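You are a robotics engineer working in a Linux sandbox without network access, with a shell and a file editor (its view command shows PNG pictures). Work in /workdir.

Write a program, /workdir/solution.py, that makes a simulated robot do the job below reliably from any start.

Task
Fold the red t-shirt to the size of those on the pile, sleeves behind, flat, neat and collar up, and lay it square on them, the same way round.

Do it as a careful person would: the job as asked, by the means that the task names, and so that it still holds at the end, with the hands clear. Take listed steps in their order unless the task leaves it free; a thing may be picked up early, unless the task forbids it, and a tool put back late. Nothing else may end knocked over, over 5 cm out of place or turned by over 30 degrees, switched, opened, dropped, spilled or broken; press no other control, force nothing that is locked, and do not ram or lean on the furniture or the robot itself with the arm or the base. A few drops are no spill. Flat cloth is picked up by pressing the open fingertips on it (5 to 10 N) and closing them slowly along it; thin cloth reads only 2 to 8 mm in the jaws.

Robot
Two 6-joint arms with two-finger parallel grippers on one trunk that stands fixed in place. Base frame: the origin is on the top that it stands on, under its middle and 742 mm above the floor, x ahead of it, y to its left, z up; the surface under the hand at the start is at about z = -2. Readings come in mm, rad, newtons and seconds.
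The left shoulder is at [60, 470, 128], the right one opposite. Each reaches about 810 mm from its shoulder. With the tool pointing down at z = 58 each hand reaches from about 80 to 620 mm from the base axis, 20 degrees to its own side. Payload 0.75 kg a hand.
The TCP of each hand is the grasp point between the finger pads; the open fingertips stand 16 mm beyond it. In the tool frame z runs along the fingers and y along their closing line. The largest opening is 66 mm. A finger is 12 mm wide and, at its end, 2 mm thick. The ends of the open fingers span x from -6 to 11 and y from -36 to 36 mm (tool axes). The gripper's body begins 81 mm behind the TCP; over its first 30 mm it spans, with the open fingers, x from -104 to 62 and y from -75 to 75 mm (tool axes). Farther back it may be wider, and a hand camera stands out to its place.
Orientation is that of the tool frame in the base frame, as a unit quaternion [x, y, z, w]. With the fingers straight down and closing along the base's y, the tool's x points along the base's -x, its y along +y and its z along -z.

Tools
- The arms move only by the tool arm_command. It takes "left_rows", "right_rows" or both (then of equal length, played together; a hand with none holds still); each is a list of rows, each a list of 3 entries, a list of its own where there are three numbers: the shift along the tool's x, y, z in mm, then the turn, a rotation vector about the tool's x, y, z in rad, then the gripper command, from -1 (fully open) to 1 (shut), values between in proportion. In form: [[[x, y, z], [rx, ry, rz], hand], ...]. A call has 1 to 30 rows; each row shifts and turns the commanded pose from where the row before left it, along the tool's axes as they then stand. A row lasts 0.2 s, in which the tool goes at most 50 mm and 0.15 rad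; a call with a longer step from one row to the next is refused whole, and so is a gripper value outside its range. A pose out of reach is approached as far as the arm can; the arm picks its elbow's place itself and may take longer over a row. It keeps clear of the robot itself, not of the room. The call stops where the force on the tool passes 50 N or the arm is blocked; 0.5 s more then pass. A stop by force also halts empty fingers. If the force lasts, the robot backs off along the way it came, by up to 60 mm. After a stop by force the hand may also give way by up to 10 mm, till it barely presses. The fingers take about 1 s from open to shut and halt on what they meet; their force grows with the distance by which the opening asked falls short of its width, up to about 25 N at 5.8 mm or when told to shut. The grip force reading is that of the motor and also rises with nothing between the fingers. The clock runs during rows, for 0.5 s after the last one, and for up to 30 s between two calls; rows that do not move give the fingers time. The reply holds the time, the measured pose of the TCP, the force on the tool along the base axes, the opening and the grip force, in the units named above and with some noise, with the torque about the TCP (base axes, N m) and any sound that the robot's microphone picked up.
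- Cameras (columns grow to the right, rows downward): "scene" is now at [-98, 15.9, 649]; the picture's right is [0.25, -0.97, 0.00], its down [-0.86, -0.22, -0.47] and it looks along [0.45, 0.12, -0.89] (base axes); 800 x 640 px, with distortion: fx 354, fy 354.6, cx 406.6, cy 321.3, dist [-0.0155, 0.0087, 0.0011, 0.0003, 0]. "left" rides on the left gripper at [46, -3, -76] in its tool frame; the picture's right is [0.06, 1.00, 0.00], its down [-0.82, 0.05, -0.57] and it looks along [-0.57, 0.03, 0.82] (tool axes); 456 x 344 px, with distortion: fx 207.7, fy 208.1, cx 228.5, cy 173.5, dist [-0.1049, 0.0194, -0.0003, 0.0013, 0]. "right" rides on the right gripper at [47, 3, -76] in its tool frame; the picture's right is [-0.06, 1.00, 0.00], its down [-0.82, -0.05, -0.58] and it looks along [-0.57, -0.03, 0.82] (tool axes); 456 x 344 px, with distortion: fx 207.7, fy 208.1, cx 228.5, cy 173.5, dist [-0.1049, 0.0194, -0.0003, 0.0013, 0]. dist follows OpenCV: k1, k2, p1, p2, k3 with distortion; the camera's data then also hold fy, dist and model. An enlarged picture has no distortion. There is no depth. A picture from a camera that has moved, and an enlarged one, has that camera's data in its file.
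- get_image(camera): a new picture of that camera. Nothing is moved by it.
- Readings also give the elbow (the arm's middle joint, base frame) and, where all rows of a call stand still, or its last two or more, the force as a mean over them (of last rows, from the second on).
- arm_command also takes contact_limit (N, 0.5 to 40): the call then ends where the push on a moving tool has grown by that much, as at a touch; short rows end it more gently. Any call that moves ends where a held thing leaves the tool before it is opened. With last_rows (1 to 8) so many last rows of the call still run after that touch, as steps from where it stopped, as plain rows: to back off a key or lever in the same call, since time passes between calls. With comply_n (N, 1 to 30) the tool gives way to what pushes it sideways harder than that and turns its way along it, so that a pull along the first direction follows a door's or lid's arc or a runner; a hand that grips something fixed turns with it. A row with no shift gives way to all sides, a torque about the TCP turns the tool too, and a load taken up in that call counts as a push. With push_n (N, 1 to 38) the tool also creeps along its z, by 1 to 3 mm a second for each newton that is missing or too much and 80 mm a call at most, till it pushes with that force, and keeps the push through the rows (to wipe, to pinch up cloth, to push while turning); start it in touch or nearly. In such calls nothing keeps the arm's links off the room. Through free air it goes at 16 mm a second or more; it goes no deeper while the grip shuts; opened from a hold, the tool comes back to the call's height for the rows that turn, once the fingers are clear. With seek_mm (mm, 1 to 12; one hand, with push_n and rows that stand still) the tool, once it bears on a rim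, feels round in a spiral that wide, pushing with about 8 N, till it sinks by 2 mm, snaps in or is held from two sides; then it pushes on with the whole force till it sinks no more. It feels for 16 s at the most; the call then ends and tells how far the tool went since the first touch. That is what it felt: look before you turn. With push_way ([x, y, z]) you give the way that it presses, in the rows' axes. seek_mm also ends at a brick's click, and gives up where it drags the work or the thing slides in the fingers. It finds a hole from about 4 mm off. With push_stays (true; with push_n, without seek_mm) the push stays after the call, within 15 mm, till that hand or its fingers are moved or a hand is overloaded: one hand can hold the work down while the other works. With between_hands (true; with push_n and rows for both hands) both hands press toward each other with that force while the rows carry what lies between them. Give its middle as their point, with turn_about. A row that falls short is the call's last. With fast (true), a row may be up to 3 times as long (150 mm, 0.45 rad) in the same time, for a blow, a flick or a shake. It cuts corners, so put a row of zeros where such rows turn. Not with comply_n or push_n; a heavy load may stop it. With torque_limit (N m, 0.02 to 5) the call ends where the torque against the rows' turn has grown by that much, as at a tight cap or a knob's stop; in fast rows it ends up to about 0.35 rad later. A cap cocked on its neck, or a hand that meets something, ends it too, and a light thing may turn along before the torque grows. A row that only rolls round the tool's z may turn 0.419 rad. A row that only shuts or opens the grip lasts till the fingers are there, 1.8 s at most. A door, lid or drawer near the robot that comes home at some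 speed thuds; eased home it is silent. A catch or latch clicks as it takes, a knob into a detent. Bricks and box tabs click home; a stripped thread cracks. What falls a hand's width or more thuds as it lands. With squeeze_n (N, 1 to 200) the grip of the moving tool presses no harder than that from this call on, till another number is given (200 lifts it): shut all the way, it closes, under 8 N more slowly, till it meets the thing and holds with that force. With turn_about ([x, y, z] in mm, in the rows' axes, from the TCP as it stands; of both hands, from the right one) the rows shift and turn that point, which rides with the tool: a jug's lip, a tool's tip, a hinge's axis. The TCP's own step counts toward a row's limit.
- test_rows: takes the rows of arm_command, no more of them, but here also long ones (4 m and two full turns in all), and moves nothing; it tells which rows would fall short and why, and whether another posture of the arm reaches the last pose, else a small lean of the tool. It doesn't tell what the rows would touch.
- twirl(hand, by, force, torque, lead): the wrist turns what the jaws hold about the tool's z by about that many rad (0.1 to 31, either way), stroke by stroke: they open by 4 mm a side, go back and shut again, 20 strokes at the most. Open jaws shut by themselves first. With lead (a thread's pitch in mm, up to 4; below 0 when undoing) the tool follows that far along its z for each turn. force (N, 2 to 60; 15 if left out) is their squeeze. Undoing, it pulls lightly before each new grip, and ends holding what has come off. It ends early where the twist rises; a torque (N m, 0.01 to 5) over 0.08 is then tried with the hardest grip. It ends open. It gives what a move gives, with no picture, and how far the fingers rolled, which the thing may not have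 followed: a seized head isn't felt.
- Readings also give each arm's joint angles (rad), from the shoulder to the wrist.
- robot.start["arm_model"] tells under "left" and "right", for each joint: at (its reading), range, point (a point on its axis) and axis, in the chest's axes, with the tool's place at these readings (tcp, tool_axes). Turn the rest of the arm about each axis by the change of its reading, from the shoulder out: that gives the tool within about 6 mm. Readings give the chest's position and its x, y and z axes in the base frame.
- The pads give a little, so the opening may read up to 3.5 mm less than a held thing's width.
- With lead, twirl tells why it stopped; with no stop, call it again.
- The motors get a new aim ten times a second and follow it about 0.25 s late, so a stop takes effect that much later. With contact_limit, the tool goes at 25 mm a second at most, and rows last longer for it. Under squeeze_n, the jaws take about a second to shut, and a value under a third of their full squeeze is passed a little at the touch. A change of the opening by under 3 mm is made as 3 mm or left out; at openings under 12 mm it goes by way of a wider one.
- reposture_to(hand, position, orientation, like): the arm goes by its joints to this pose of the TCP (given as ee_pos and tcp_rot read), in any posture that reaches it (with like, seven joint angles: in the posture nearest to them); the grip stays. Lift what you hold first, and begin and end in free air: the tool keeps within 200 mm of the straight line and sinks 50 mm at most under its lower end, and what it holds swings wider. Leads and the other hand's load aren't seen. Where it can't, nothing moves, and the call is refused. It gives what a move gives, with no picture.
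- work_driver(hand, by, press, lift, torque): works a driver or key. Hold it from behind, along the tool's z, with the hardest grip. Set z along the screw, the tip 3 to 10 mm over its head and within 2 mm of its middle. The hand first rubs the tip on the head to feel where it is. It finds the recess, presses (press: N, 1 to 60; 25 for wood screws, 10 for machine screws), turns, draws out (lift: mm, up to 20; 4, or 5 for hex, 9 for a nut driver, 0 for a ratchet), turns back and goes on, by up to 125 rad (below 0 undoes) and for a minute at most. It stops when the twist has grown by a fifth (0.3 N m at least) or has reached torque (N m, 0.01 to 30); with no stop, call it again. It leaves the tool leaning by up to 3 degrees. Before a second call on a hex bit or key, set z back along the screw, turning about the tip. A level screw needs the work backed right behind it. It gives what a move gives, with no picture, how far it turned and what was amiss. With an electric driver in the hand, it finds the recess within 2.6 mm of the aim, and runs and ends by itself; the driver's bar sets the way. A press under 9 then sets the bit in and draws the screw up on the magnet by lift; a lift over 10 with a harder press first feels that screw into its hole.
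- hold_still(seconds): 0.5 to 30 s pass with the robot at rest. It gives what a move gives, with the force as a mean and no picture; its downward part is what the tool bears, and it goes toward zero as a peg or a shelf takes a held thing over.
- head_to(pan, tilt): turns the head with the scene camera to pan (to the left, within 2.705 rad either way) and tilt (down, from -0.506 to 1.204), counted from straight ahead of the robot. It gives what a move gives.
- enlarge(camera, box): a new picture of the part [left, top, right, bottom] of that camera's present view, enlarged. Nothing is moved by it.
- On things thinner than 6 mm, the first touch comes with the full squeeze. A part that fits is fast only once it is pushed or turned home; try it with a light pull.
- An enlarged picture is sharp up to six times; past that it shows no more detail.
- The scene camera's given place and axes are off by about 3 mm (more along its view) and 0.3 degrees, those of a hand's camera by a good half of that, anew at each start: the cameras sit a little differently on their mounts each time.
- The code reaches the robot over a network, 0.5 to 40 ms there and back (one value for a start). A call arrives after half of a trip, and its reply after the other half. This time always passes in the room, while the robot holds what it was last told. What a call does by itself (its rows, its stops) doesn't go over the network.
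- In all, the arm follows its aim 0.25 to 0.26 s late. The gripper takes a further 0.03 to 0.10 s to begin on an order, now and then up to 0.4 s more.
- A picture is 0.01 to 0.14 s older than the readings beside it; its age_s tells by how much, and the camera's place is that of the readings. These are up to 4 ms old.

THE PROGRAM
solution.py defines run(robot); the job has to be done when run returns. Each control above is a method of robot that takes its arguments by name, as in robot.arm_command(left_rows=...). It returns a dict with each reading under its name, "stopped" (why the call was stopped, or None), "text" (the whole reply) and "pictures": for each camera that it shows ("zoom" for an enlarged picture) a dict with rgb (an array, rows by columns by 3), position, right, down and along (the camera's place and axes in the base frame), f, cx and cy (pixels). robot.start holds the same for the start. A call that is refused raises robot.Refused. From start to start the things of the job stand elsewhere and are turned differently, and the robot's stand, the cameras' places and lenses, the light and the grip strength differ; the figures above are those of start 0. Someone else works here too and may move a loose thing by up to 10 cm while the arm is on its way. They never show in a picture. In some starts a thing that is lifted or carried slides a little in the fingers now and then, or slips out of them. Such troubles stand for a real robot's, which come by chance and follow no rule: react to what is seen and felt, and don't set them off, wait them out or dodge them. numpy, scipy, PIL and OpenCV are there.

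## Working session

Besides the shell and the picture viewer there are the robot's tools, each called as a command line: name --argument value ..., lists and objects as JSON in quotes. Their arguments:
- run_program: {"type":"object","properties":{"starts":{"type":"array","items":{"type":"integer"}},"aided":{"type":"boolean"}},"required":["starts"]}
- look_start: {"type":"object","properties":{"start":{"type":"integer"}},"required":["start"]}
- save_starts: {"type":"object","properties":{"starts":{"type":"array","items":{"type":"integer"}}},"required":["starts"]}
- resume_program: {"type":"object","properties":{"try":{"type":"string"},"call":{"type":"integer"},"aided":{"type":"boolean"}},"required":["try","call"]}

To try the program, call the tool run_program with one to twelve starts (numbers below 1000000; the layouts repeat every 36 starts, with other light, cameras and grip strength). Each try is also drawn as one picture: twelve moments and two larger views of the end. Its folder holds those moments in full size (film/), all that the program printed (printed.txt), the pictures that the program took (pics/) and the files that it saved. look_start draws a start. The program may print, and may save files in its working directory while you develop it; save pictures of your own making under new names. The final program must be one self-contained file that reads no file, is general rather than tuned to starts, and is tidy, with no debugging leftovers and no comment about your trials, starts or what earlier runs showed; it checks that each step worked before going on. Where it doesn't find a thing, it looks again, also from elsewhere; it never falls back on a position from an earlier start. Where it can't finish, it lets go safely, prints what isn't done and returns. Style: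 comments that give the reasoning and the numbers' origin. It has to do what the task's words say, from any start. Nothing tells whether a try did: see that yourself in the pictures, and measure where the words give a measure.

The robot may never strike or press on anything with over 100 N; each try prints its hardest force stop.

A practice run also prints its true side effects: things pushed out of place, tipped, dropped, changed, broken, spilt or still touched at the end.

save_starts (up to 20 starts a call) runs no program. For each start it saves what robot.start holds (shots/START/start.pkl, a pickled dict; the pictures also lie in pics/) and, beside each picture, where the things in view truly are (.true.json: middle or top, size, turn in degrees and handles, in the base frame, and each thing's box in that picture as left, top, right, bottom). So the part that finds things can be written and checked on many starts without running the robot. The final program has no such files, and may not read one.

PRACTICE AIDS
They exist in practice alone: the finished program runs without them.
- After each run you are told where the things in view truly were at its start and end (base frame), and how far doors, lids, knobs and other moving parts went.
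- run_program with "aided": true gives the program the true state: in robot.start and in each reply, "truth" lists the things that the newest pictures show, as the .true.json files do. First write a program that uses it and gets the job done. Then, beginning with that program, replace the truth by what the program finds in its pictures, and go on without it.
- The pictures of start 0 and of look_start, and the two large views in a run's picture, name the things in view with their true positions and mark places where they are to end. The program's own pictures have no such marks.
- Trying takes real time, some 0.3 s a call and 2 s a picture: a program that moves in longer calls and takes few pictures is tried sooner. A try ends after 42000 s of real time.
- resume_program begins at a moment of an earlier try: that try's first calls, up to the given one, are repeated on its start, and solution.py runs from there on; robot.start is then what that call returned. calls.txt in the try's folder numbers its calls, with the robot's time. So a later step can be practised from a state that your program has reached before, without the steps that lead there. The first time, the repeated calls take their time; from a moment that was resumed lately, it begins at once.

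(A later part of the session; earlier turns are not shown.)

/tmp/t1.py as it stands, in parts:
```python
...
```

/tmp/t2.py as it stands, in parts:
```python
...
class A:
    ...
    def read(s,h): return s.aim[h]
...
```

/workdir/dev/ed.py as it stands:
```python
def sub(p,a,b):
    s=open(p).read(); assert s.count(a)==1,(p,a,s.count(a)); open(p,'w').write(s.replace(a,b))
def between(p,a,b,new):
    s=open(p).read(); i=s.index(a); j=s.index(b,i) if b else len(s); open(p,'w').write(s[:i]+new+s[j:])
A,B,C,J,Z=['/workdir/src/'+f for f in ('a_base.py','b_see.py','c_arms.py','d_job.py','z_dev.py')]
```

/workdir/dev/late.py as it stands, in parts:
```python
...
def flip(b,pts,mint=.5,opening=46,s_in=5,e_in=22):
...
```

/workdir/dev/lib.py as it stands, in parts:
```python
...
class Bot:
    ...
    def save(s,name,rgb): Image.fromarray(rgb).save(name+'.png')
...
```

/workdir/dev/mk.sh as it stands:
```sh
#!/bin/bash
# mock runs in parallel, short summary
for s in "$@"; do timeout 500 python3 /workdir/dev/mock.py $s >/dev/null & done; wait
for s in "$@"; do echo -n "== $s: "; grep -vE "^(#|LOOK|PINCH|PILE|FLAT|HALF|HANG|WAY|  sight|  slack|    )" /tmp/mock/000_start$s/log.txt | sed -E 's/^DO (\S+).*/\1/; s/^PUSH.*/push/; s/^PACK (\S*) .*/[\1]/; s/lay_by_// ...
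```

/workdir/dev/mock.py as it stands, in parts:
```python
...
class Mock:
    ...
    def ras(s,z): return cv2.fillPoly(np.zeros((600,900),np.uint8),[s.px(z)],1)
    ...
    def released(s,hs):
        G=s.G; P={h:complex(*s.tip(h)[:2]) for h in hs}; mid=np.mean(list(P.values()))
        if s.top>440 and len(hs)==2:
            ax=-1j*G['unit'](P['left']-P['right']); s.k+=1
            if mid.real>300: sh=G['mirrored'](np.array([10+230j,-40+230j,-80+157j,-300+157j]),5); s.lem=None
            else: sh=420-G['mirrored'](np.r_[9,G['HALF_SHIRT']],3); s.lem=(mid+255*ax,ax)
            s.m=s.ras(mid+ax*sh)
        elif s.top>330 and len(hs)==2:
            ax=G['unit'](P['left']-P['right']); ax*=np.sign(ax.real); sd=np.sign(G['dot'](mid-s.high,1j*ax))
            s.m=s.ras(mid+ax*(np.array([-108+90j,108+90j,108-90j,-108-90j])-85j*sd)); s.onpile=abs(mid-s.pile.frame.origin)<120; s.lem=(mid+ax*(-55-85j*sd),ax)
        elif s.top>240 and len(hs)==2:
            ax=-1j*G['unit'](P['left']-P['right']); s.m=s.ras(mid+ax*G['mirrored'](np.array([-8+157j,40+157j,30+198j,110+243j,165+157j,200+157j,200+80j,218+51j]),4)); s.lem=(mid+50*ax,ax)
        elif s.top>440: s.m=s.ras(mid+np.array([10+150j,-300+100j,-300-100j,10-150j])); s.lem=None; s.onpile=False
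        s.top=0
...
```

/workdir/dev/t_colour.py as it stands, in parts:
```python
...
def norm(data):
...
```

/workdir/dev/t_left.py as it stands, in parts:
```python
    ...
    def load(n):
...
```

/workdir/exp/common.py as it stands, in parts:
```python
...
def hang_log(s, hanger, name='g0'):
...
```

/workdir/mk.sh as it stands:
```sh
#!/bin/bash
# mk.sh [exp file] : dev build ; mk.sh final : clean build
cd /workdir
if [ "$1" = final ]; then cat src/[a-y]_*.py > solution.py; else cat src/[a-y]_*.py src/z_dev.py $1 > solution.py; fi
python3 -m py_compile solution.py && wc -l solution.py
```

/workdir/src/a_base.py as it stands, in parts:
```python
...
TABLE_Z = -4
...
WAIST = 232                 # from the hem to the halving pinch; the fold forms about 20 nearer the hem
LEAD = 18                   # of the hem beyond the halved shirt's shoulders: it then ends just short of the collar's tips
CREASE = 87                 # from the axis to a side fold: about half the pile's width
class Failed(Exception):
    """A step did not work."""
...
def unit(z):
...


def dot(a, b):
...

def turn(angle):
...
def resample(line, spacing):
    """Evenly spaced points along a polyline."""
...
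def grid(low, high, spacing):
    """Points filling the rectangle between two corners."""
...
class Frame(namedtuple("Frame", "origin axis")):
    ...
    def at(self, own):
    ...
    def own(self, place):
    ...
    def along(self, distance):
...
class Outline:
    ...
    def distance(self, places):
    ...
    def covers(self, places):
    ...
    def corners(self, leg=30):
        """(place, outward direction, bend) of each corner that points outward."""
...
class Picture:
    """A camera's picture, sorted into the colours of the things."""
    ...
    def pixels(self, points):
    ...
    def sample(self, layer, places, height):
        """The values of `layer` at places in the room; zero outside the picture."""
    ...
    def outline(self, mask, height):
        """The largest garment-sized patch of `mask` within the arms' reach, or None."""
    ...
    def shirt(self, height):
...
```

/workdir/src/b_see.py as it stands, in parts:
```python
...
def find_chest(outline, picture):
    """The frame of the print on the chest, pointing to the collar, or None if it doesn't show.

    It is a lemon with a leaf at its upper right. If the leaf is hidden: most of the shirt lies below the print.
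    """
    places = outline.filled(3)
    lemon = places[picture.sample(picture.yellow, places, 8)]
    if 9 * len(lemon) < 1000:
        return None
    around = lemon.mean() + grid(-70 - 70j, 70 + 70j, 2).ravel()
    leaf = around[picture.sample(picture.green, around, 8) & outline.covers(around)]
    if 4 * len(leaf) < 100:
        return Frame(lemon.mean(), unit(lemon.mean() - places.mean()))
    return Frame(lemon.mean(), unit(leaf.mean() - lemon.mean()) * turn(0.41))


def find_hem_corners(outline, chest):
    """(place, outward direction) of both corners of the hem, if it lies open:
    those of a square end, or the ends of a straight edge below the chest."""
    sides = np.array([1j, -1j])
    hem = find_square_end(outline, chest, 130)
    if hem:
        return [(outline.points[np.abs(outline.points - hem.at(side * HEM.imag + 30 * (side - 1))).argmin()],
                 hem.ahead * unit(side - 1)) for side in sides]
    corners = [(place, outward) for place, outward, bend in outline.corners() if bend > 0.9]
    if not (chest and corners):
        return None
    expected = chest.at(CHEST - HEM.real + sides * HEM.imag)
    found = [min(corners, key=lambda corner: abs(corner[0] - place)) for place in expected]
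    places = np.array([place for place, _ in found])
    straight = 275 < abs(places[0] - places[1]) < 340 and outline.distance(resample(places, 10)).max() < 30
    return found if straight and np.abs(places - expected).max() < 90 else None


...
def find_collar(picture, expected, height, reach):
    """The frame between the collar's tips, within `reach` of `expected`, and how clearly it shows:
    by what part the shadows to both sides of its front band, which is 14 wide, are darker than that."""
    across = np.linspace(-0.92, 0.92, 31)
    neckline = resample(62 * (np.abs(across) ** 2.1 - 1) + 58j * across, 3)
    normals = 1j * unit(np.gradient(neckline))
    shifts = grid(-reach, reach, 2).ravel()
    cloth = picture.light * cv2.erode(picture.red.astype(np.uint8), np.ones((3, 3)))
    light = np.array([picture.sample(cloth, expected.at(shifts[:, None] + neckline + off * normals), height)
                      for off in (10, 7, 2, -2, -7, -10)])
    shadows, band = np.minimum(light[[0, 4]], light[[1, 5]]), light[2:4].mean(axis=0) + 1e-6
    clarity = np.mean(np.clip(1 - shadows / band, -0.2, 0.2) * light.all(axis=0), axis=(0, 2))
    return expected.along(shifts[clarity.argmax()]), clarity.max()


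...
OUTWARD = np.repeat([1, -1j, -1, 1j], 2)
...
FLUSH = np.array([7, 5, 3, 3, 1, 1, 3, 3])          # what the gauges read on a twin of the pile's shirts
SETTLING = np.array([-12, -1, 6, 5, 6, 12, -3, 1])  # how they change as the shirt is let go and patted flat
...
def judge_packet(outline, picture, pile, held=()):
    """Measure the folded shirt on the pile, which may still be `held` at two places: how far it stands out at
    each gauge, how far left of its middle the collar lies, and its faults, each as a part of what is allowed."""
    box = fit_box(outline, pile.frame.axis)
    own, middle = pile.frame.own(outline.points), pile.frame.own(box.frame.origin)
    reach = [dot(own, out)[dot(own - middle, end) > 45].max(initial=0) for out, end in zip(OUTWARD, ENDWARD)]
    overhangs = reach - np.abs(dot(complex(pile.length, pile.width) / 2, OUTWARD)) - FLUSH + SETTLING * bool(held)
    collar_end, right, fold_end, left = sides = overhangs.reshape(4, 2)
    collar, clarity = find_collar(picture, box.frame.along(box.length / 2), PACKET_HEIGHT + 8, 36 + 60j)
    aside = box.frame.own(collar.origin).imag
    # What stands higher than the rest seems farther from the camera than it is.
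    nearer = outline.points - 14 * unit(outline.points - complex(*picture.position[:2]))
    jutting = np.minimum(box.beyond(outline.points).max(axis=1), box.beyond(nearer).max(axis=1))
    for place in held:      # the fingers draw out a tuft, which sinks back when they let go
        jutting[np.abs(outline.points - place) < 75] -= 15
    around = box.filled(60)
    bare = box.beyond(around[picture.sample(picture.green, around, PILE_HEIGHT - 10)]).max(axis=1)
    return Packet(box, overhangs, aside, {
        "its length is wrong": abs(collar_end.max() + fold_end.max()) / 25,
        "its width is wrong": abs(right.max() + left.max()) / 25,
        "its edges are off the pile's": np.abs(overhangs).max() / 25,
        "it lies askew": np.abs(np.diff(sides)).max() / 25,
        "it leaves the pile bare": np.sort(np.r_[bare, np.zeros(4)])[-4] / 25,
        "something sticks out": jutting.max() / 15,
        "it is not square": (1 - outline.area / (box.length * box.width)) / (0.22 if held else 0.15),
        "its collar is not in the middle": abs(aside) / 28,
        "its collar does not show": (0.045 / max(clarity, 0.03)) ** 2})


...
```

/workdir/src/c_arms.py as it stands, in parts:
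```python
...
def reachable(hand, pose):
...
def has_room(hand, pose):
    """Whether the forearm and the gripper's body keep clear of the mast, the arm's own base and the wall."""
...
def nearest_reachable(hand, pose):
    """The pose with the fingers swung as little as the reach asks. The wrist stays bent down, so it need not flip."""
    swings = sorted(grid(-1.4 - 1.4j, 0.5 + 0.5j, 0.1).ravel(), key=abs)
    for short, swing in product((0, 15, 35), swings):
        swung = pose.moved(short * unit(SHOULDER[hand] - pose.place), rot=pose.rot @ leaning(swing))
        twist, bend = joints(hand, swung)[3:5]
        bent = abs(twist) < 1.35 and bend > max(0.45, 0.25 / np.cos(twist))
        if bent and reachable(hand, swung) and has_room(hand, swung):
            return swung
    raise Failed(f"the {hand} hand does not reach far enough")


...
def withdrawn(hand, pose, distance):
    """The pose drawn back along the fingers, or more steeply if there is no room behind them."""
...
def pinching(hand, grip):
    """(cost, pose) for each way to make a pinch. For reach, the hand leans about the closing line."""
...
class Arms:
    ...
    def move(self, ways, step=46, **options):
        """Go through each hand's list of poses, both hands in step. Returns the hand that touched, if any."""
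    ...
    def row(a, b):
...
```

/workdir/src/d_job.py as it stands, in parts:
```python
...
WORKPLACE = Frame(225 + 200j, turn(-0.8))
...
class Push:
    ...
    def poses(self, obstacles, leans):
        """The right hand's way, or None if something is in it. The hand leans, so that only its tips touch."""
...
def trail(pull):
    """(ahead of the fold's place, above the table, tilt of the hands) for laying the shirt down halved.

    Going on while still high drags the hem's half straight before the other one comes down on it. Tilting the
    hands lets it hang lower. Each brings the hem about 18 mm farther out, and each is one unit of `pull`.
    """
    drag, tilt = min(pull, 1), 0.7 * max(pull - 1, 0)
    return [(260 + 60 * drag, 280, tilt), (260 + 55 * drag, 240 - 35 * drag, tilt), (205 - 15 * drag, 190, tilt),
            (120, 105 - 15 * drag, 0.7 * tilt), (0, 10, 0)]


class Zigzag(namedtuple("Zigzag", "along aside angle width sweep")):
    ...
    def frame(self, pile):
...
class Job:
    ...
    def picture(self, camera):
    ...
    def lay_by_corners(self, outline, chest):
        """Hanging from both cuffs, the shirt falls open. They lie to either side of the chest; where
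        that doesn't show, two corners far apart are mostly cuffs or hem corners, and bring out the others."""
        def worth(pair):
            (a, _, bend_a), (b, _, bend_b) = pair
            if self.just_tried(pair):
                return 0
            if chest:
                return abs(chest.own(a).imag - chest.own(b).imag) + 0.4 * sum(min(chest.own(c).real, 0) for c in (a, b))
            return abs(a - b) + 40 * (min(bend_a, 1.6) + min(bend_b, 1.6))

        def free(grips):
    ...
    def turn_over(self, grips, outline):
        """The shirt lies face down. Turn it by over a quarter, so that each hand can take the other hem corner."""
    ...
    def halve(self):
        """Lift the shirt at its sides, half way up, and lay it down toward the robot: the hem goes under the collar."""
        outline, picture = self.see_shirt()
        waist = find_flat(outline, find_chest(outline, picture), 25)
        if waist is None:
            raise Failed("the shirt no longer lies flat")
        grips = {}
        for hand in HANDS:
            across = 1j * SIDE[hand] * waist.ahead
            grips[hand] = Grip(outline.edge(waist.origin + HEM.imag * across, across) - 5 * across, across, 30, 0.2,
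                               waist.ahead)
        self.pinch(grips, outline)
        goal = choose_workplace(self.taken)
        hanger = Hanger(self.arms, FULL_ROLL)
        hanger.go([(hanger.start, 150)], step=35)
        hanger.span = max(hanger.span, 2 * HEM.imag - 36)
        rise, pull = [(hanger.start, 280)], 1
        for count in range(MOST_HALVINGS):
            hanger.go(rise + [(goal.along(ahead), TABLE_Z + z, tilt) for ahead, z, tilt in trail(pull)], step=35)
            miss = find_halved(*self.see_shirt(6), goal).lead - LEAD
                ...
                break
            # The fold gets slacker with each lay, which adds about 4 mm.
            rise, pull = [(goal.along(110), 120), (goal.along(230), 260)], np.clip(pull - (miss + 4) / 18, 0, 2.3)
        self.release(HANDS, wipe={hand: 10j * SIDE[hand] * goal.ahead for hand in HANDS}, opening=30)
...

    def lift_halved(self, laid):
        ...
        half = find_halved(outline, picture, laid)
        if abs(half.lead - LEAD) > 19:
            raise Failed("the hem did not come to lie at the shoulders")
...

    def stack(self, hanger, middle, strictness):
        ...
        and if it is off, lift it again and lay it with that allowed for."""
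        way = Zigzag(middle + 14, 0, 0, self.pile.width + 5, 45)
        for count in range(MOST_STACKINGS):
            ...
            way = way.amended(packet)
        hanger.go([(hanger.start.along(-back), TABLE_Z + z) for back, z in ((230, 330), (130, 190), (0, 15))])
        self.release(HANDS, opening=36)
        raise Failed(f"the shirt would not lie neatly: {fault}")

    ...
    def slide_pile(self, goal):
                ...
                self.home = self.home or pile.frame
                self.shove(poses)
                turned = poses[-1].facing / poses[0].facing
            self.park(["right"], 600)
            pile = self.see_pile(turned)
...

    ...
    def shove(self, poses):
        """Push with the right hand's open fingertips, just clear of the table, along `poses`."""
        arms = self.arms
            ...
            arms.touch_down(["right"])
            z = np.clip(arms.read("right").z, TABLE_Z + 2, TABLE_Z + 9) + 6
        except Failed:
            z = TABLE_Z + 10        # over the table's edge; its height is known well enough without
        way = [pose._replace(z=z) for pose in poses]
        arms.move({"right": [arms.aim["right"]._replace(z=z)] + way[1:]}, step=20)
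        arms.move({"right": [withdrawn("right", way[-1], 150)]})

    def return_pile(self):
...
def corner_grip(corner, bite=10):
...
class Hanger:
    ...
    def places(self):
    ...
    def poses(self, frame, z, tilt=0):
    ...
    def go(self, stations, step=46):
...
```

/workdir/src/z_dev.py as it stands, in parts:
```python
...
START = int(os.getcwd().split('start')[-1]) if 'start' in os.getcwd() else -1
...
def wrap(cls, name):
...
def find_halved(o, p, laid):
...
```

```bash
cd /workdir && cat shots/200/pics/000_scene.true.json | tr -d ' \n' | cut -c1-1500; cat > dev/t_col2.py <<'E'
import glob,pickle,sys,json
from PIL import Image
exec(''.join(open(f).read() for f in sorted(glob.glob('/workdir/src/[a-y]_*.py'))))
exec(open('dev/t_colour.py').read().split('seen=set()')[0].split('\n',2)[2])
R=[];ims={}
for d in sorted(glob.glob('shots/*'),key=lambda d:int(d[6:])):
    raw=pickle.load(open(d+'/start.pkl','rb'))['pictures']['scene']; T=json.load(open(d+'/pics/000_scene.true.json')); T=T if isinstance(T,list) else T.get('things')
    p=Picture(raw); n,w=norm(raw); row=[int(d[6:])]
    for name,z,mask in(('red',40,p.red),('green',36,p.green)):
        t=next((t for t in T if name in t['name']),None)
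        if not t: row+=[np.nan]*4; continue
        P=complex(*t['centre'][:2])+grid(-40-40j,40+40j,4).ravel(); v=np.array([p.sample(n[...,k],P,z) for k in range(3)]).T; ok=v.max(1)>.4
        row+=[*np.median(v[ok],0),p.sample(mask,P,z)[ok].mean()] if ok.sum()>100 else [np.nan]*4
    P=grid(130-300j,560+330j,4).ravel(); o=p.shirt(10); g=p.outline(p.green,26)
    for q in(o,g):
        if q: P=P[~q.covers(P)&(q.distance(P)>8)]
    row+=[p.sample(m,P,0).mean() for m in(p.red,p.yellow,p.green)]
    R.append(row); im=raw['rgb'].copy()
    for m,c in((p.red,(255,0,0)),(p.yellow,(255,255,0)),(p.green,(0,255,0))): im[m]=c
    ims[row[0]]=np.hstack([raw['rgb'],im])
R=np.array(R); np.set_printoptions(precision=2,suppress=True,linewidth=200)
def st(n,v):
    i=np.argsort(v); i=i[np.isfinite(v[i])]; print(n,' '.join(f'{v[k]:.3f}({R[k,0]:.0f})' for k in np.r_[i[:4],i[len(i)//2],i[-4:]]))
print()
st('red r/g',R[:,1]/R[:,2]);st('red r/b',R[:,1]/R[:,3]);st('red g/b',R[:,2]/R[:,3]);st('red g',R[:,2]);st('red hit',R[:,4]);st('green g/r',R[:,6]/R[:,5]);st('green g/b',R[:,6]/R[:,7]);st('green g',R[:,6]);st('green hit',R[:,8]);st('false red',R[:,9]);st('false yellow',R[:,10]);st('false green',R[:,11])
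for k in sys.argv[1:]: Image.fromarray(ims[int(k)]).save(f'/tmp/c{k}.png')
E
python3 dev/t_col2.py
```

```text
{"time_s":0.0,"things":[{"name":"redt-shirt","centre":[213.0,-23.0,20.0],"corners":[[129.0,-105.0,0.0],[253.0,-115.0,25.0],[339.0,22.0,2.0],[132.0,58.0,2.0]],"top_z":67.0,"own_corners":[[227.0,-10.0,-5.0],[160.0,-13.0,-4.0],[118.0,-16.0,0.0],[309.0,1.0,-5.0]],"lies_open":0.24,"neck":[111.0,30.0,-4.0],"box":[318,330,418,462]},{"name":"foldedgreent-shirt","centre":[326.0,-415.0,24.0],"corners":[[192.0,-400.0,24.0],[337.0,-544.0,30.0],[453.0,-398.0,32.0],[279.0,-291.0,25.0]],"top_z":35.0,"box":[470,248,562,335]},{"name":"foldedbluet-shirt","centre":[334.0,-414.0,4.0],"corners":[[202.0,-393.0,6.0],[339.0,-542.0,11.0],[461.0,-402.0,12.0],[294.0,-288.0,7.0]],"top_z":14.0,"box":[465,254,541,338]},{"name":"bluewashingtub","centre":[516.0,401.0,29.0],"size":[270.0,220.0,70.0],"yaw":-14.0,"tilt":0,"foot_top_z":[-6.0,64.0],"box":[73,251,205,375]}]}

red r/g 1.671(237) 1.700(214) 1.720(246) 1.723(247) 1.979(212) 2.332(9) 2.416(20) 2.422(266) 2.461(3)
red r/b 1.657(210) 1.680(211) 1.685(277) 1.690(231) 2.234(1) 3.198(6) 3.237(239) 3.297(31) 3.827(224)
red g/b 0.835(209) 0.839(256) 0.839(25) 0.847(201) 1.108(262) 1.640(239) 1.644(8) 1.690(6) 1.737(224)
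red g 0.360(224) 0.374(250) 0.381(5) 0.383(14) 0.477(33) 0.605(243) 0.623(206) 0.633(236) 0.656(214)
red hit 1.000(0) 1.000(1) 1.000(2) 1.000(3) 1.000(222) 1.000(276) 1.000(277) 1.000(278) 1.000(279)
green g/r 1.219(0) 1.237(248) 1.247(277) 1.248(261) 1.335(218) 1.428(258) 1.442(30) 1.450(20) 1.495(224)
green g/b 1.131(260) 1.157(201) 1.158(257) 1.169(2) 1.275(275) 1.414(20) 1.420(16) 1.431(30) 1.438(266)
green g 0.437(260) 0.526(7) 0.534(277) 0.561(200) 0.709(262) 0.882(19) 0.907(23) 0.921(214) 0.927(239)
green hit 0.998(257) 1.000(0) 1.000(2) 1.000(1) 1.000(222) 1.000(276) 1.000(277) 1.000(278) 1.000(279)
false red 0.000(28) 0.000(20) 0.000(19) 0.000(16) 0.001(261) 0.002(21) 0.002(273) 0.002(216) 0.002(4)
false yellow 0.000(0) 0.000(1) 0.000(2) 0.000(3) 0.000(222) 0.000(276) 0.000(277) 0.000(278) 0.000(279)
false green 0.000(5) 0.000(26) 0.000(20) 0.000(31) 0.004(1) 0.020(0) 0.020(225) 0.021(9) 0.021(261)
```

```bash
cd /workdir && python3 - <<'E'
exec(open('dev/ed.py').read())
between(A,"        self.black = np.maximum(r, g)","    def pixels(",'''        self.yellow = (g > 1.3 * b) & (0.9 * g < r) & (r < 1.4 * g) & (g > 0.55)
        self.red = (r > 1.18 * g + 0.1) & (r > 1.2 * b) & ~self.yellow
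        self.green = (g > 1.17 * r) & (g > 1.08 * b) & (g > 0.2)
        self.blue = (b > 1.15 * r + 0.15) & (b > g)
        self.black = (np.maximum(r, g) < 0.42) & ~self.red

''')
E
python3 dev/t_col2.py | tail -4; cat > /tmp/t4.py <<'E'
import glob,pickle
exec(''.join(open(f).read() for f in sorted(glob.glob('/workdir/src/[a-y]_*.py'))))
exec(open('dev/t_colour.py').read().split('seen=set()')[0].split('\n',2)[2])
# leaf colour and chest direction on flat shirts
seen=set()
for f in sorted(glob.glob('runs/0[3-9]*/t??.pkl'),reverse=True):
    st=f.split('start')[1].split('/')[0]
    if st in seen: continue
    raw,t=pickle.load(open(f,'rb'))[:2]
    if not t or t.get('lies_open',0)<.9: continue
    p=Picture(raw); o=p.shirt(3); ch=find_chest(o,p); seen.add(st)
    if not ch: print(f,'no chest'); continue
    C=[complex(*c[:2]) for c in t['own_corners']]; ax=unit(complex(*t['neck'][:2])-(C[0]+C[1])/2)
    n,w=norm(raw); P=ch.origin+grid(-70-70j,70+70j,2).ravel(); v=np.array([p.sample(n[...,k],P,8) for k in range(3)]).T; leaf=v[v[:,1]>1.1*v[:,0]]; m=np.median(leaf,0)
    print(st,round(np.degrees(np.angle(ch.axis/ax))),4*p.sample(p.yellow,P,8).sum(),4*p.sample(p.green,P,8).sum(),f'{m[1]/m[0]:.2f} {m[1]/m[2]:.2f}',end=' | ')
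E
python3 /tmp/t4.py
```

```text
green hit 0.998(257) 1.000(0) 1.000(2) 1.000(1) 1.000(222) 1.000(276) 1.000(277) 1.000(278) 1.000(279)
false red 0.000(28) 0.000(20) 0.000(19) 0.000(16) 0.001(261) 0.002(21) 0.002(273) 0.002(216) 0.002(4)
false yellow 0.000(0) 0.000(1) 0.000(2) 0.000(3) 0.000(222) 0.000(276) 0.000(277) 0.000(278) 0.000(279)
false green 0.000(5) 0.000(26) 0.000(20) 0.000(31) 0.004(1) 0.020(0) 0.020(225) 0.021(9) 0.021(261)
111 4 3512 196 1.36 1.51 | 110 3 3652 208 1.36 1.53 | 109 3 3616 192 1.33 1.36 | 108 2 3676 168 1.28 1.38 | 107 3 3640 196 1.33 1.23 | 105 3 3468 172 1.30 1.40 | 104 3 3824 224 1.38 1.50 | 103 2 3536 176 1.30 1.44 | 102 3 3492 200 1.37 1.64 | 101 6 3520 204 1.37 1.42 | 100 2 3332 176 1.33 1.41 | 9 4 3360 176 1.38 1.47 | 7 4 3316 164 1.32 1.47 | 6 4 3728 188 1.33 1.40 | 5 2 3464 148 1.25 1.32 | 28 2 3468 180 1.36 1.49 | 24 0 3416 164 1.31 1.42 | 2 3 3600 160 1.29 1.23 | 14 4 3252 180 1.36 1.43 | 13 2 3876 196 1.34 1.37 | 11 3 3548 172 1.33 1.52 | 10 2 3756 176 1.30 1.40 | 1 3 3428 168 1.28 1.33 | 15 3 3508 188 1.35 1.50 | 4 4 3440 160 1.30 1.49 | 31 2 3420 200 1.41 1.56 | 3 4 3244 152 1.32 1.56 | 29 3 3488 188 1.38 1.53 | 26 3 3536 180 1.35 1.52 | 25 4 3372 148 1.30 1.57 | 23 2 3508 196 1.40 1.52 | 20 3 3300 200 1.43 1.66 | 19 3 3528 192 1.38 1.49 | 12 2 3800 196 1.38 1.32 | 0 4 3856 172 1.27 1.33 | 8 2 3584 212 1.35 1.50 | 22 3 3392 168 1.30 1.43 | 18 2 3416 200 1.41 1.61 | 16 2 3324 200 1.44 1.67 | 17 2 3632 184 1.30 1.39 | 
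```

```bash
cd /workdir && cat dev/t_col.py | head -40; cat dev/t_judge.py | head -30
```

```text
import glob, pickle, sys, re
from PIL import Image
exec(''.join(open(f).read() for f in sorted(glob.glob('src/[a-y]_*.py'))))
if len(sys.argv)>3: exec(open(sys.argv[3]).read())
ims=[];err=[]
for d in sorted(sum((glob.glob(f'runs/{r}_start*') for r in sys.argv[1].split(',')),[])):
    L=open(d+'/log.txt').read()
    for i,(tag,n) in enumerate(re.findall(r'PACK (\S*) t(\d+)',L)):
        raw,t,T=pickle.load(open(f'{d}/t{n}.pkl','rb')); q=pickle.load(open(f'{d}/p{n}.pkl','rb')); pile=Box(Frame(*q[:2]),*q[2:])
        p=Picture(raw); o=p.shirt(PACKET_HEIGHT); b=fit_box(o,pile.frame.axis); F=b.frame.along(b.length/2)
        c,cl=find_collar(p,F,PACKET_HEIGHT+8); nk=F.own(complex(*t['neck'][:2])); e=F.own(c.origin)-nk; err.append((e,cl,d[5:]+'/'+n))
        G=F.at(grid(-100-110j,29+109j,1))[::-1,::-1]; px=p.pixels(xyz(G,TABLE_Z+PACKET_HEIGHT+8)).astype(np.float32); im=cv2.remap(raw['rgb'],px[...,0],px[...,1],1).copy()
        P=lambda q:(int(109-q.imag),int(29-q.real))
        cv2.circle(im,P(F.own(c.origin)),3,(0,255,255),-1); cv2.circle(im,P(nk),2,(0,0,255),-1); cv2.putText(im,f'{cl:.3f}',(0,125),0,.45,(0,0,0)); ims.append((abs(e.imag+2)+abs(e.real-2)*.5,im))
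E=np.array([e[0] for e in err]); print(len(E),'v err median',np.median(E.imag).round(),'sd',E.imag.std().round(1),'>15:',(abs(E.imag-np.median(E.imag))>15).sum(),'u',E.real.mean().round(),E.real.std().round(1),'clarity',np.percentile([e[1] for e in err],[0,5,50]).round(3))
ims=[i for _,i in sorted(ims,key=lambda a:-a[0])][:int(sys.argv[2])]
Image.fromarray(np.vstack([np.hstack(ims[i:i+6]) for i in range(0,len(ims),6)])).save('v/m.png')
import glob, pickle, sys, re
exec(''.join(open(f).read() for f in sorted(glob.glob('src/[a-y]_*.py'))))
for d in sorted(glob.glob(f'runs/{sys.argv[1]}_start*'),key=lambda s:int(s.split('start')[-1])):
    L=open(d+'/log.txt').read(); out=[]
    for tag,n in re.findall(r'PACK (\S*) t(\d+)',L):
        raw,t,T=pickle.load(open(f'{d}/t{n}.pkl','rb')); q=pickle.load(open(f'{d}/p{n}.pkl','rb')); pile=Box(Frame(*q[:2]),*q[2:]); p=Picture(raw); o=p.shirt(PACKET_HEIGHT)
        line=[l for l in L[:L.index(f'LOOK t{n}')].split('\n') if l.startswith('#')][-1]
        held=[complex(*map(float,m.split()[:2])) for m in re.findall(r'[lr] \[(.*?)\]',line)] if tag not in('rel','pat','free') else ()
        k=judge_packet(o,p,pile,held); v=list(k.faults.values()); i=np.argsort(v)[::-1]
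        out.append(f"{tag}:"+''.join(f"{'LWEABJSCV'[j]}{v[j]*100:.0f}" for j in i[:3]))
    print(d[14:].ljust(3),' '.join(out))
```

```bash
cd /workdir && sed -i 's/find_collar(p,F,PACKET_HEIGHT+8)/find_collar(p,F,PACKET_HEIGHT+8,36+60j)/' dev/t_col.py && python3 dev/t_col.py 045,046 30
```

```text
122 v err median 5.0 sd 10.5 >15: 21 u 6.0 13.2 clarity [0.041 0.057 0.075]
```

View /workdir/v/m.png

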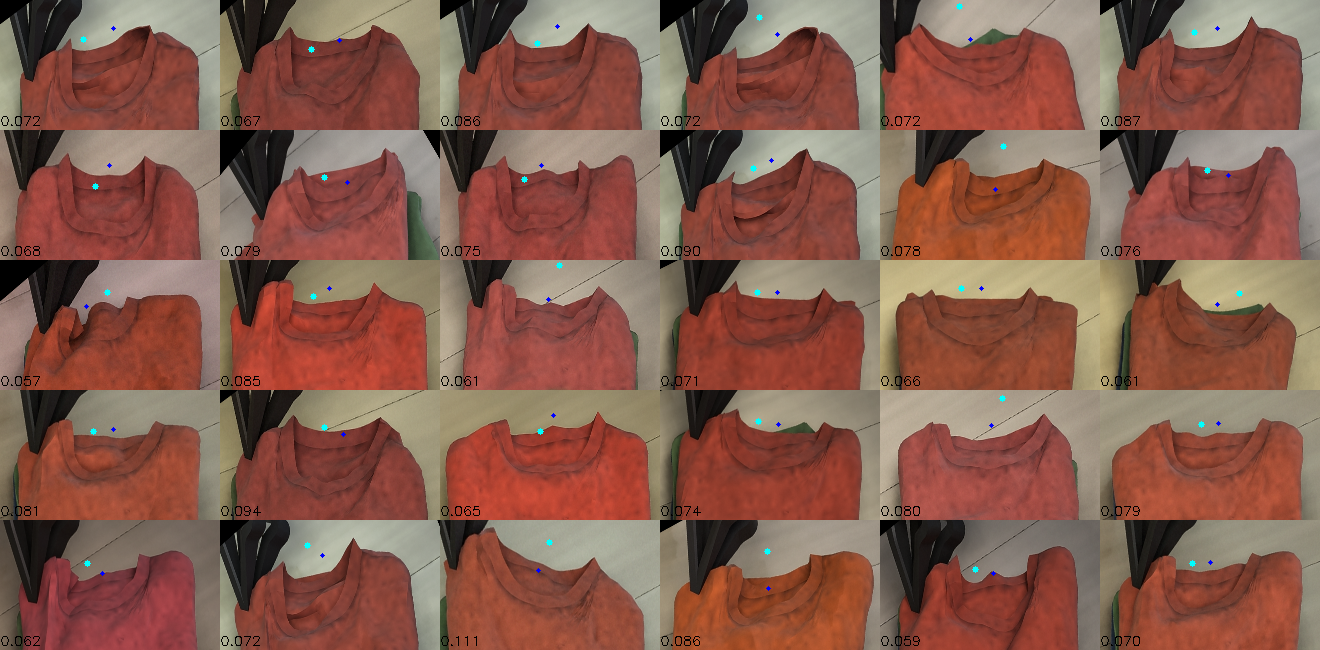

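```bash
cd /workdir && for W in "(58,)" "(52,)" "(46,52,58)"; do for T in 0.003 0.008; do cat > /tmp/fc.py <<E
def find_collar(picture, expected, height, reach):
    across = np.linspace(-0.92, 0.92, 31)
    shifts = grid(-reach, reach, 3).ravel()
    cloth = picture.light * cv2.erode(picture.red.astype(np.uint8), np.ones((3, 3))); C=[]
    for w in $W:
        neckline = resample(62 * (np.abs(across) ** 2.1 - 1) + 1j*w * across, 3)
        normals = 1j * unit(np.gradient(neckline))
        light = np.array([picture.sample(cloth, expected.at(shifts[:, None] + neckline + off * normals), height) for off in (10, 7, 2, -2, -7, -10)])
        shadows, band = np.minimum(light[[0, 4]], light[[1, 5]]), light[2:4].mean(axis=0) + 1e-6
        C.append(np.mean(np.clip(1 - shadows / band, -0.2, 0.2) * light.all(axis=0), axis=(0, 2)))
    clarity=np.max(C,0)
    return expected.along(np.average(shifts,weights=np.exp(clarity/$T))), clarity.max()
E
cp /tmp/fc.py "/tmp/fc_$W$T.py"; (echo "$W $T $(python3 dev/t_col.py 045,046 30 "/tmp/fc_$W$T.py")") & done; done; wait; nproc
```

```text
(52,) 0.008 122 v err median 3.0 sd 7.0 >15: 1 u 7.0 9.8 clarity [0.04  0.058 0.074]
(58,) 0.003 122 v err median 5.0 sd 8.5 >15: 10 u 6.0 11.4 clarity [0.041 0.056 0.073]
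(52,) 0.003 122 v err median 3.0 sd 9.0 >15: 9 u 8.0 13.3 clarity [0.04  0.058 0.074]
(58,) 0.008 122 v err median 4.0 sd 7.0 >15: 5 u 6.0 9.2 clarity [0.041 0.056 0.073]
(46,52,58) 0.008 122 v err median 3.0 sd 7.1 >15: 2 u 7.0 9.9 clarity [0.044 0.062 0.08 ]
(46,52,58) 0.003 122 v err median 4.0 sd 8.7 >15: 6 u 8.0 12.5 clarity [0.044 0.062 0.08 ]
2
```

```bash
cd /workdir && cat > /tmp/t5.py <<'E'
import glob,pickle,re
exec(''.join(open(f).read() for f in sorted(glob.glob('/workdir/src/[a-y]_*.py'))))
E=[]
for d in sorted(glob.glob('runs/04[456]_*')):
    L=open(d+'/log.txt').read()
    for n in re.findall(r'LOOK t(\d+).*\nHALF',L):
        raw,t=pickle.load(open(f'{d}/t{n}.pkl','rb'))[:2]; p=Picture(raw); o=p.shirt(6); h=find_halved(o,p,WORKPLACE); E.append(h.collar-h.frame.own(complex(*t['neck'][:2])))
E=np.array(E); print(len(E),np.percentile(E.real,[0,5,50,95,100]).round(),np.percentile(E.imag,[0,5,50,95,100]).round())
E
python3 /tmp/t5.py; python3 - <<'E'
exec(open('dev/ed.py').read())
sub(B,"+ 58j * across, 3)","+ 56j * across, 3)")
sub(B,"    shifts = grid(-reach, reach, 2).ravel()\n","    shifts = grid(-reach, reach, 3).ravel()\n")
sub(B,"    return expected.along(shifts[clarity.argmax()]), clarity.max()\n","    # A collar that is drawn out of shape matches about as well in several places: take their middle.\n    return expected.along(np.average(shifts, weights=np.exp(clarity / 0.007))), clarity.max()\n")
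sub(B,"turn(0.41))","turn(0.36))")
sub(B,"    if 4 * len(leaf) < 100:","    if 4 * len(leaf) < 70:")
E
python3 /tmp/t5.py
```

```text
56 [-1.  5. 12. 18. 21.] [-2. -0.  6. 12. 14.]
56 [-2.  4. 12. 20. 21.] [-1.  0.  6. 14. 16.]
```

```bash
cd /workdir && python3 - <<'E'
exec(open('dev/ed.py').read())
sub(B,"""    overhangs = reach - np.abs(dot(complex(pile.length, pile.width) / 2, OUTWARD)) - FLUSH + SETTLING * bool(held)
""","""    overhangs = reach - np.abs(dot(complex(pile.length, pile.width) / 2, OUTWARD)) - FLUSH
    if held:
        overhangs += SETTLING
        overhangs[0] = overhangs[:2].mean()     # the pinched shoulder goes half way to the level of the free one
""")
sub(B,'''def find_hem_corners(outline, chest):''','''def could_be_hem(outline, a, b):
    """Whether a straight edge about as long as the hem runs between two corners."""
    return 265 < abs(a - b) < 340 and outline.distance(resample([a, b], 10)).max() < 30


def find_hem_corners(outline, chest):''')
sub(B,"""    straight = 275 < abs(places[0] - places[1]) < 340 and outline.distance(resample(places, 10)).max() < 30
    return found if straight and np.abs(places - expected).max() < 90 else None
""","""    return found if could_be_hem(outline, *places) and np.abs(places - expected).max() < 90 else None
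""")
sub(J,"            return abs(a - b) + 40 * (min(bend_a, 1.6) + min(bend_b, 1.6))\n","            hem = min(bend_a, bend_b) > 0.9 and could_be_hem(outline, a, b)\n            return abs(a - b) + 40 * (min(bend_a, 1.6) + min(bend_b, 1.6)) + 250 * hem\n")
sub(J,'''        that doesn't show, two corners far apart are mostly cuffs or hem corners, and bring out the others."""''','''        that doesn't show, try what may be the hem, or else two corners far apart, which bring out the others."""''')
sub(J,"self.pile.width + 5, 45)","self.pile.width + 5, 20)")
sub(J,"0.7 * max(pull - 1, 0)","0.45 * max(pull - 1, 0)")
sub(J,"/ 18, 0, 2.3)","/ 18, 0, 3)")
sub(A,"LEAD = 18 ","LEAD = 21 ")
sub(J,"    if abs(half.lead - LEAD) > 19:","    if abs(half.lead - LEAD) > 18:")
sub(J,"""        hanger.go([(hanger.start.along(-back), TABLE_Z + z) for back, z in ((230, 330), (130, 190), (0, 15))])
""","""        hanger.go([(hanger.start.along(-back), TABLE_Z + z, 0, inward)
                   for back, z, inward in ((230, 330, 1), (130, 190, 0.6), (0, 25, 0))])
""")
sub(J,"""TABLE_Z + 2, TABLE_Z + 9) + 6
        except Failed:
            z = TABLE_Z + 10  ""","""TABLE_Z + 1, TABLE_Z + 9) + 9
        except Failed:
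            z = TABLE_Z + 12  """)
sub(C,"""        bent = abs(twist) < 1.35 and bend > max(0.45, 0.25 / np.cos(twist))
        if bent and reachable(hand, swung) and has_room(hand, swung):
""","""        if -0.2 < twist < 1.35 and bend * np.cos(twist) > 0.25 and reachable(hand, swung) and has_room(hand, swung):
""")
sub(C,'''"""The pose with the fingers swung as little as the reach asks. The wrist stays bent down, so it need not flip."""''','''"""The pose with the fingers swung as little as the reach asks.
    The wrist stays bent down and to one side: passing through straight it would have to flip."""''')
E
python3 /tmp/t1.py | head -20; python3 dev/t_hem.py
```

```text
out 128
  2.26 -0.03 0.55 1.75 | 2.34 -0.01 0.47 1.72 | 2.42 0.02 0.38 1.68
  2.45 0.52 0.41 1.03 | 2.47 0.92 0.56 0.49 | 2.46 1.13 0.79 0.15
  2.39 1.10 0.88 0.21 | 2.32 1.11 0.96 0.23 | 2.22 1.14 1.01 0.25
  2.08 1.12 1.08 0.33 | 1.94 1.10 1.13 0.41 | 1.77 1.09 1.18 0.49
out 134
  2.29 0.14 0.51 1.43 | 2.39 0.42 0.42 1.08 | 2.48 0.87 0.40 0.55
  2.49 1.06 0.54 0.23 | 2.49 1.18 0.71 0.01 | 2.47 1.25 0.91 -0.17
  2.40 1.18 0.96 -0.03 | 2.32 1.14 1.00 0.07 | 2.22 1.13 1.01 0.16
  2.08 1.11 1.09 0.23 | 1.93 1.10 1.15 0.30 | 1.77 1.10 1.20 0.37
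out 140
  2.29 0.07 0.51 1.42 | 2.39 0.18 0.39 1.27 | 2.48 0.45 0.29 0.97
  2.50 0.83 0.38 0.48 | 2.51 1.06 0.53 0.14 | 2.50 1.19 0.72 -0.09
  2.44 1.17 0.84 -0.07 | 2.36 1.21 0.95 -0.08 | 2.27 1.27 1.04 -0.09
  2.12 1.20 1.10 0.04 | 1.95 1.15 1.16 0.15 | 1.76 1.11 1.21 0.26
out 146
  2.28 0.08 0.52 1.30 | 2.38 0.17 0.40 1.18 | 2.47 0.37 0.29 0.95
  2.49 0.73 0.37 0.49 | 2.50 0.97 0.50 0.15 | 2.49 1.12 0.68 -0.09
  2.43 1.13 0.82 -0.11 | 2.35 1.18 0.94 -0.15 | 2.26 1.25 1.05 -0.19
  2.11 1.19 1.11 -0.06 | 1.94 1.15 1.17 0.05 | 1.76 1.11 1.23 0.15
754 good 399 bad 16 miss 4
BAD 027_start0/t09:36 027_start8/t04:33 027_start8/t05:62 027_start8/t06:69 027_start8/t07:74 027_start8/t08:78 028_start14/t04:37c 035_start31/t05:412 035_start31/t06:432 036_start11/t09:56c 036_start12/t06:441 036_start12/t09:81c 036_start31/t08:57c 036_start7/t05:33c 038_start12/t05:33c 044_start7/t04:34c
MISS 027_start0/t02 036_start12/t04 036_start12/t05 046_start102/t03
```

```bash
cd /workdir && python3 - <<'E'
exec(open('dev/ed.py').read())
sub(J,"""                self.shove(poses)
                turned = poses[-1].facing / poses[0].facing
""","""                turned = self.shove(poses)
""")
sub(J,'''just clear of the table, along `poses`."""''','''just clear of the table, along `poses`. Returns its turn."""''')
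sub(J,"""        way = [pose._replace(z=z) for pose in poses]
        arms.move({"right": [arms.aim["right"]._replace(z=z)] + way[1:]}, step=20)
        arms.move({"right": [withdrawn("right", way[-1], 150)]})
""","""        try:
            arms.move({"right": [pose._replace(z=z) for pose in [arms.aim["right"], *poses[1:]]]}, step=20)
        except Failed as trouble:
            print(f"A push ended early: {trouble}.")
        arms.move({"right": [withdrawn("right", arms.aim["right"], 150)]})
        return arms.aim["right"].facing / poses[0].facing
""")
E
cat > exp/e16.py <<'E'
D['limit'] = 4200
@wrap(Job, 'stack')
def _(old, s, hg, *a):
    hang_log(s, hg); old(s, hg, *a); D['limit'] = 1e9
@wrap(Job, 'pat')
def _(old, s):
    old(s); D['limit'] = 4200
    if START in (116, 117) and not D.get('once'): D['once'] = 1; raise Failed('forced')
@wrap(Job, 'lay_by_hem')
def _(old, s, *a):
    if START in (112, 113) and not D.get('once'): D['once'] = 1; return s.turn_over(*a)
    return old(s, *a)
@wrap(Job, 'lay_by_corners')
def _(old, s, o, chest):
    return old(s, o, None if START in (114, 115) else chest)
E
./mk.sh "exp/common.py exp/e16.py"; N=30 bash dev/mk.sh 112 116
```

```text
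1722 solution.py
== 112: push corners turn_over hem Trying again: the shirt's edge is out of reach. corners drag corners drag corners drag corners drag corners drag corners drag corners drag corners drag Attempt 1 failed: the shirt would not lie flat. take_off Attempt 2 failed: the fingers did not find the table. take_off Attempt 3 failed: the fingers did not find the table. take_off Attempt 4 failed: the fingers did not find the table. take_off Attempt 5 failed: the fingers did not find the table. 
== 116: push corners hem halve Attempt 1 failed: the hem did not come to lie at the shoulders. take_off corners MOCK no room right [134. -36.  60.] MOCK no room right [136. -34.  95.] hem halve Attempt 2 failed: the hem did not come to lie at the shoulders. take_off corners MOCK no room right [134. -36.  60.] MOCK no room right [136. -34.  95.] hem halve Attempt 3 failed: the hem did not come to lie at the shoulders. take_off corners MOCK no room right [134. -36.  60.] MOCK no room right [136. -34.  95.] hem halve Attempt 4 failed: the hem did not come to lie at the shoulders. take_off corners MOCK no room right [134. -36.  60.] MOCK no room right [136. -34.  95.] 
```

```bash
cd /workdir && python3 - <<'E'
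exec(open('dev/ed.py').read())
M='dev/mock.py'
sub(M,"        elif s.top>330 and len(hs)==2:\n","        elif s.top>330 and len(hs)==2 and abs(P['left']-P['right'])>250:\n            ax=-1j*G['unit'](P['left']-P['right']); s.m=s.ras(mid+ax*np.array([-5+157j,200+157j,200-157j,-5-157j])); s.lem=None\n        elif s.top>330 and len(hs)==2:\n")
sub(M,"165+157j,200+157j,200+80j,218+51j","165+157j,212+157j,212+65j,218+51j")
E
N=30 bash dev/mk.sh 112 113 116
```

```text
== 112: push corners turn_over hem Trying again: the shirt's edge is out of reach. corners drag corners drag corners drag corners drag corners drag corners drag corners drag corners drag Attempt 1 failed: the shirt would not lie flat. take_off Attempt 2 failed: the fingers did not find the table. take_off Attempt 3 failed: the fingers did not find the table. take_off Attempt 4 failed: the fingers did not find the table. take_off Attempt 5 failed: the fingers did not find the table. 
== 113: push corners turn_over hem Trying again: the shirt's edge is out of reach. corners drag corners drag corners drag corners drag corners drag corners drag corners drag corners drag Attempt 1 failed: the shirt would not lie flat. take_off Attempt 2 failed: the fingers did not find the table. take_off Attempt 3 failed: the fingers did not find the table. take_off Attempt 4 failed: the fingers did not find the table. take_off Attempt 5 failed: the fingers did not find the table. 
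== 116: push corners hem halve [] pat Attempt 1 failed: forced. take_off hem halve [] MOCK no room left [ 219. -114.   54.] MOCK no room left [ 213. -111.   54.] MOCK no room left [ 213. -111.   77.] MOCK no room left [ 213. -111.  101.] pat [free] return_pile push [free] The red t-shirt lies folded on the pile. 
```

```bash
cd /workdir && grep -A16 "DO turn_over" /tmp/mock/000_start112/log.txt | grep -v sight | cut -c1-160; cat > /tmp/t6.py <<'E'
import glob
exec(''.join(open(f).read() for f in sorted(glob.glob('/workdir/src/[a-y]_*.py'))))
for h,out in (('left',-32),('right',-122)):
    print(h,out,'rows x=560..120, cols y=240..-120')
    for x in range(560,100,-40): print(x,''.join('#' if pinching(h,corner_grip((complex(x,y),turn(np.radians(out))))) else '.' for y in range(240,-140,-20)))
E
python3 /tmp/t6.py
```

```text
DO turn_over call 41 [7]
PINCH left (225,271) out 135 facing -135 lean 0.00
PINCH right (225,-30) out -135 facing 135 lean 0.00
#42 [8 52.3] pinch/approach n21 | l [248 294 121] F[0 0 0] o66.0 | r [248 -53 121] F[0 0 0] o66.0  
#45 [8 53.4] _/pinch n3 | l [223 269  19] F[0 0 0] o32.0 | r [223 -28  19] F[0 0 0] o32.0  
#46 [8 54.9] pinch/touch_down n9 | l [223 269  -2] F[0 0 0] o32.0 | r [223 -28  -2] F[0 0 0] o32.0 stopped in row 5 (left hand): touch 
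#47 [8 55.6] pinch/touch_down n5 | r [223 -28  -2] F[0 0 0] o32.0 stopped in row 1 (right hand): touch 
#48 [8 56.3] _/pinch n1 | l [221 270  -2] F[0 0 0] o32.0 | r [222 -31  -2] F[0 0 0] o32.0  
#51 [8 59.2] pinch/shut n2 | l [221 270  -2] F[0 0 0] o2.0 | r [222 -31  -2] F[0 0 0] o2.0  
#52 [8 62.5] lift/go n14 | l [202 232 470] F[0 0 0] o2.0 | r [372 -17 470] F[0 0 0] o2.0  
#53 [8 66.0] turn_over/go n15 | l [163 -24   8] F[0 0 0] o2.0 | r [457  44   8] F[0 0 0] o2.0  
#54 [8 68.5] turn_over/release n5 | l [163 -24  88] F[0 0 0] o32.0 | r [442  25  84] F[0 0 0] o32.0  
#55 [8 72.2] turn_over/park n16 | l [250 470 230] F[0 0 0] o32.0 | r [ 250 -470  230] F[0 0 0] o32.0  
left -32 rows x=560..120, cols y=240..-120
560 ###########........
520 ##################.
480 ###################
440 ###################
400 ###################
360 ###################
320 ###################
280 ###################
240 ###################
200 ###################
160 ###################
120 ###################
right -122 rows x=560..120, cols y=240..-120
560 ...........########
520 ..........#########
480 ........###########
440 ........###########
400 ......#############
360 .....##############
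320 ...################
280 ..#################
240 .##################
200 ###################
160 ###################
120 ###################
```

```bash
cd /workdir && python3 - <<'E'
exec(open('dev/ed.py').read())
M='dev/mock.py'
sub(M,"        if s.top>440 and len(hs)==2:\n","        if s.top>440 and len(hs)==2 and (P['left']-P['right']).imag>0:\n")
E
N=30 bash dev/mk.sh 112 113
```

```text
== 112: push corners turn_over hem MOCK no room right [135. -30.   6.] MOCK no room right [126. -37.   6.] MOCK no room right [126. -37.  33.] MOCK no room right [126. -37.  59.] MOCK no room right [126. -37.  86.] halve [] pat [free] return_pile push [free] The red t-shirt lies folded on the pile. 
== 113: push corners turn_over hem MOCK no room right [135. -30.   6.] MOCK no room right [126. -37.   6.] MOCK no room right [126. -37.  33.] MOCK no room right [126. -37.  59.] MOCK no room right [126. -37.  86.] halve [] MOCK no room left [ 216. -127.   54.] MOCK no room left [ 216. -127.   77.] MOCK no room left [ 216. -127.  101.] pat [free] return_pile push [free] The red t-shirt lies folded on the pile. 
```

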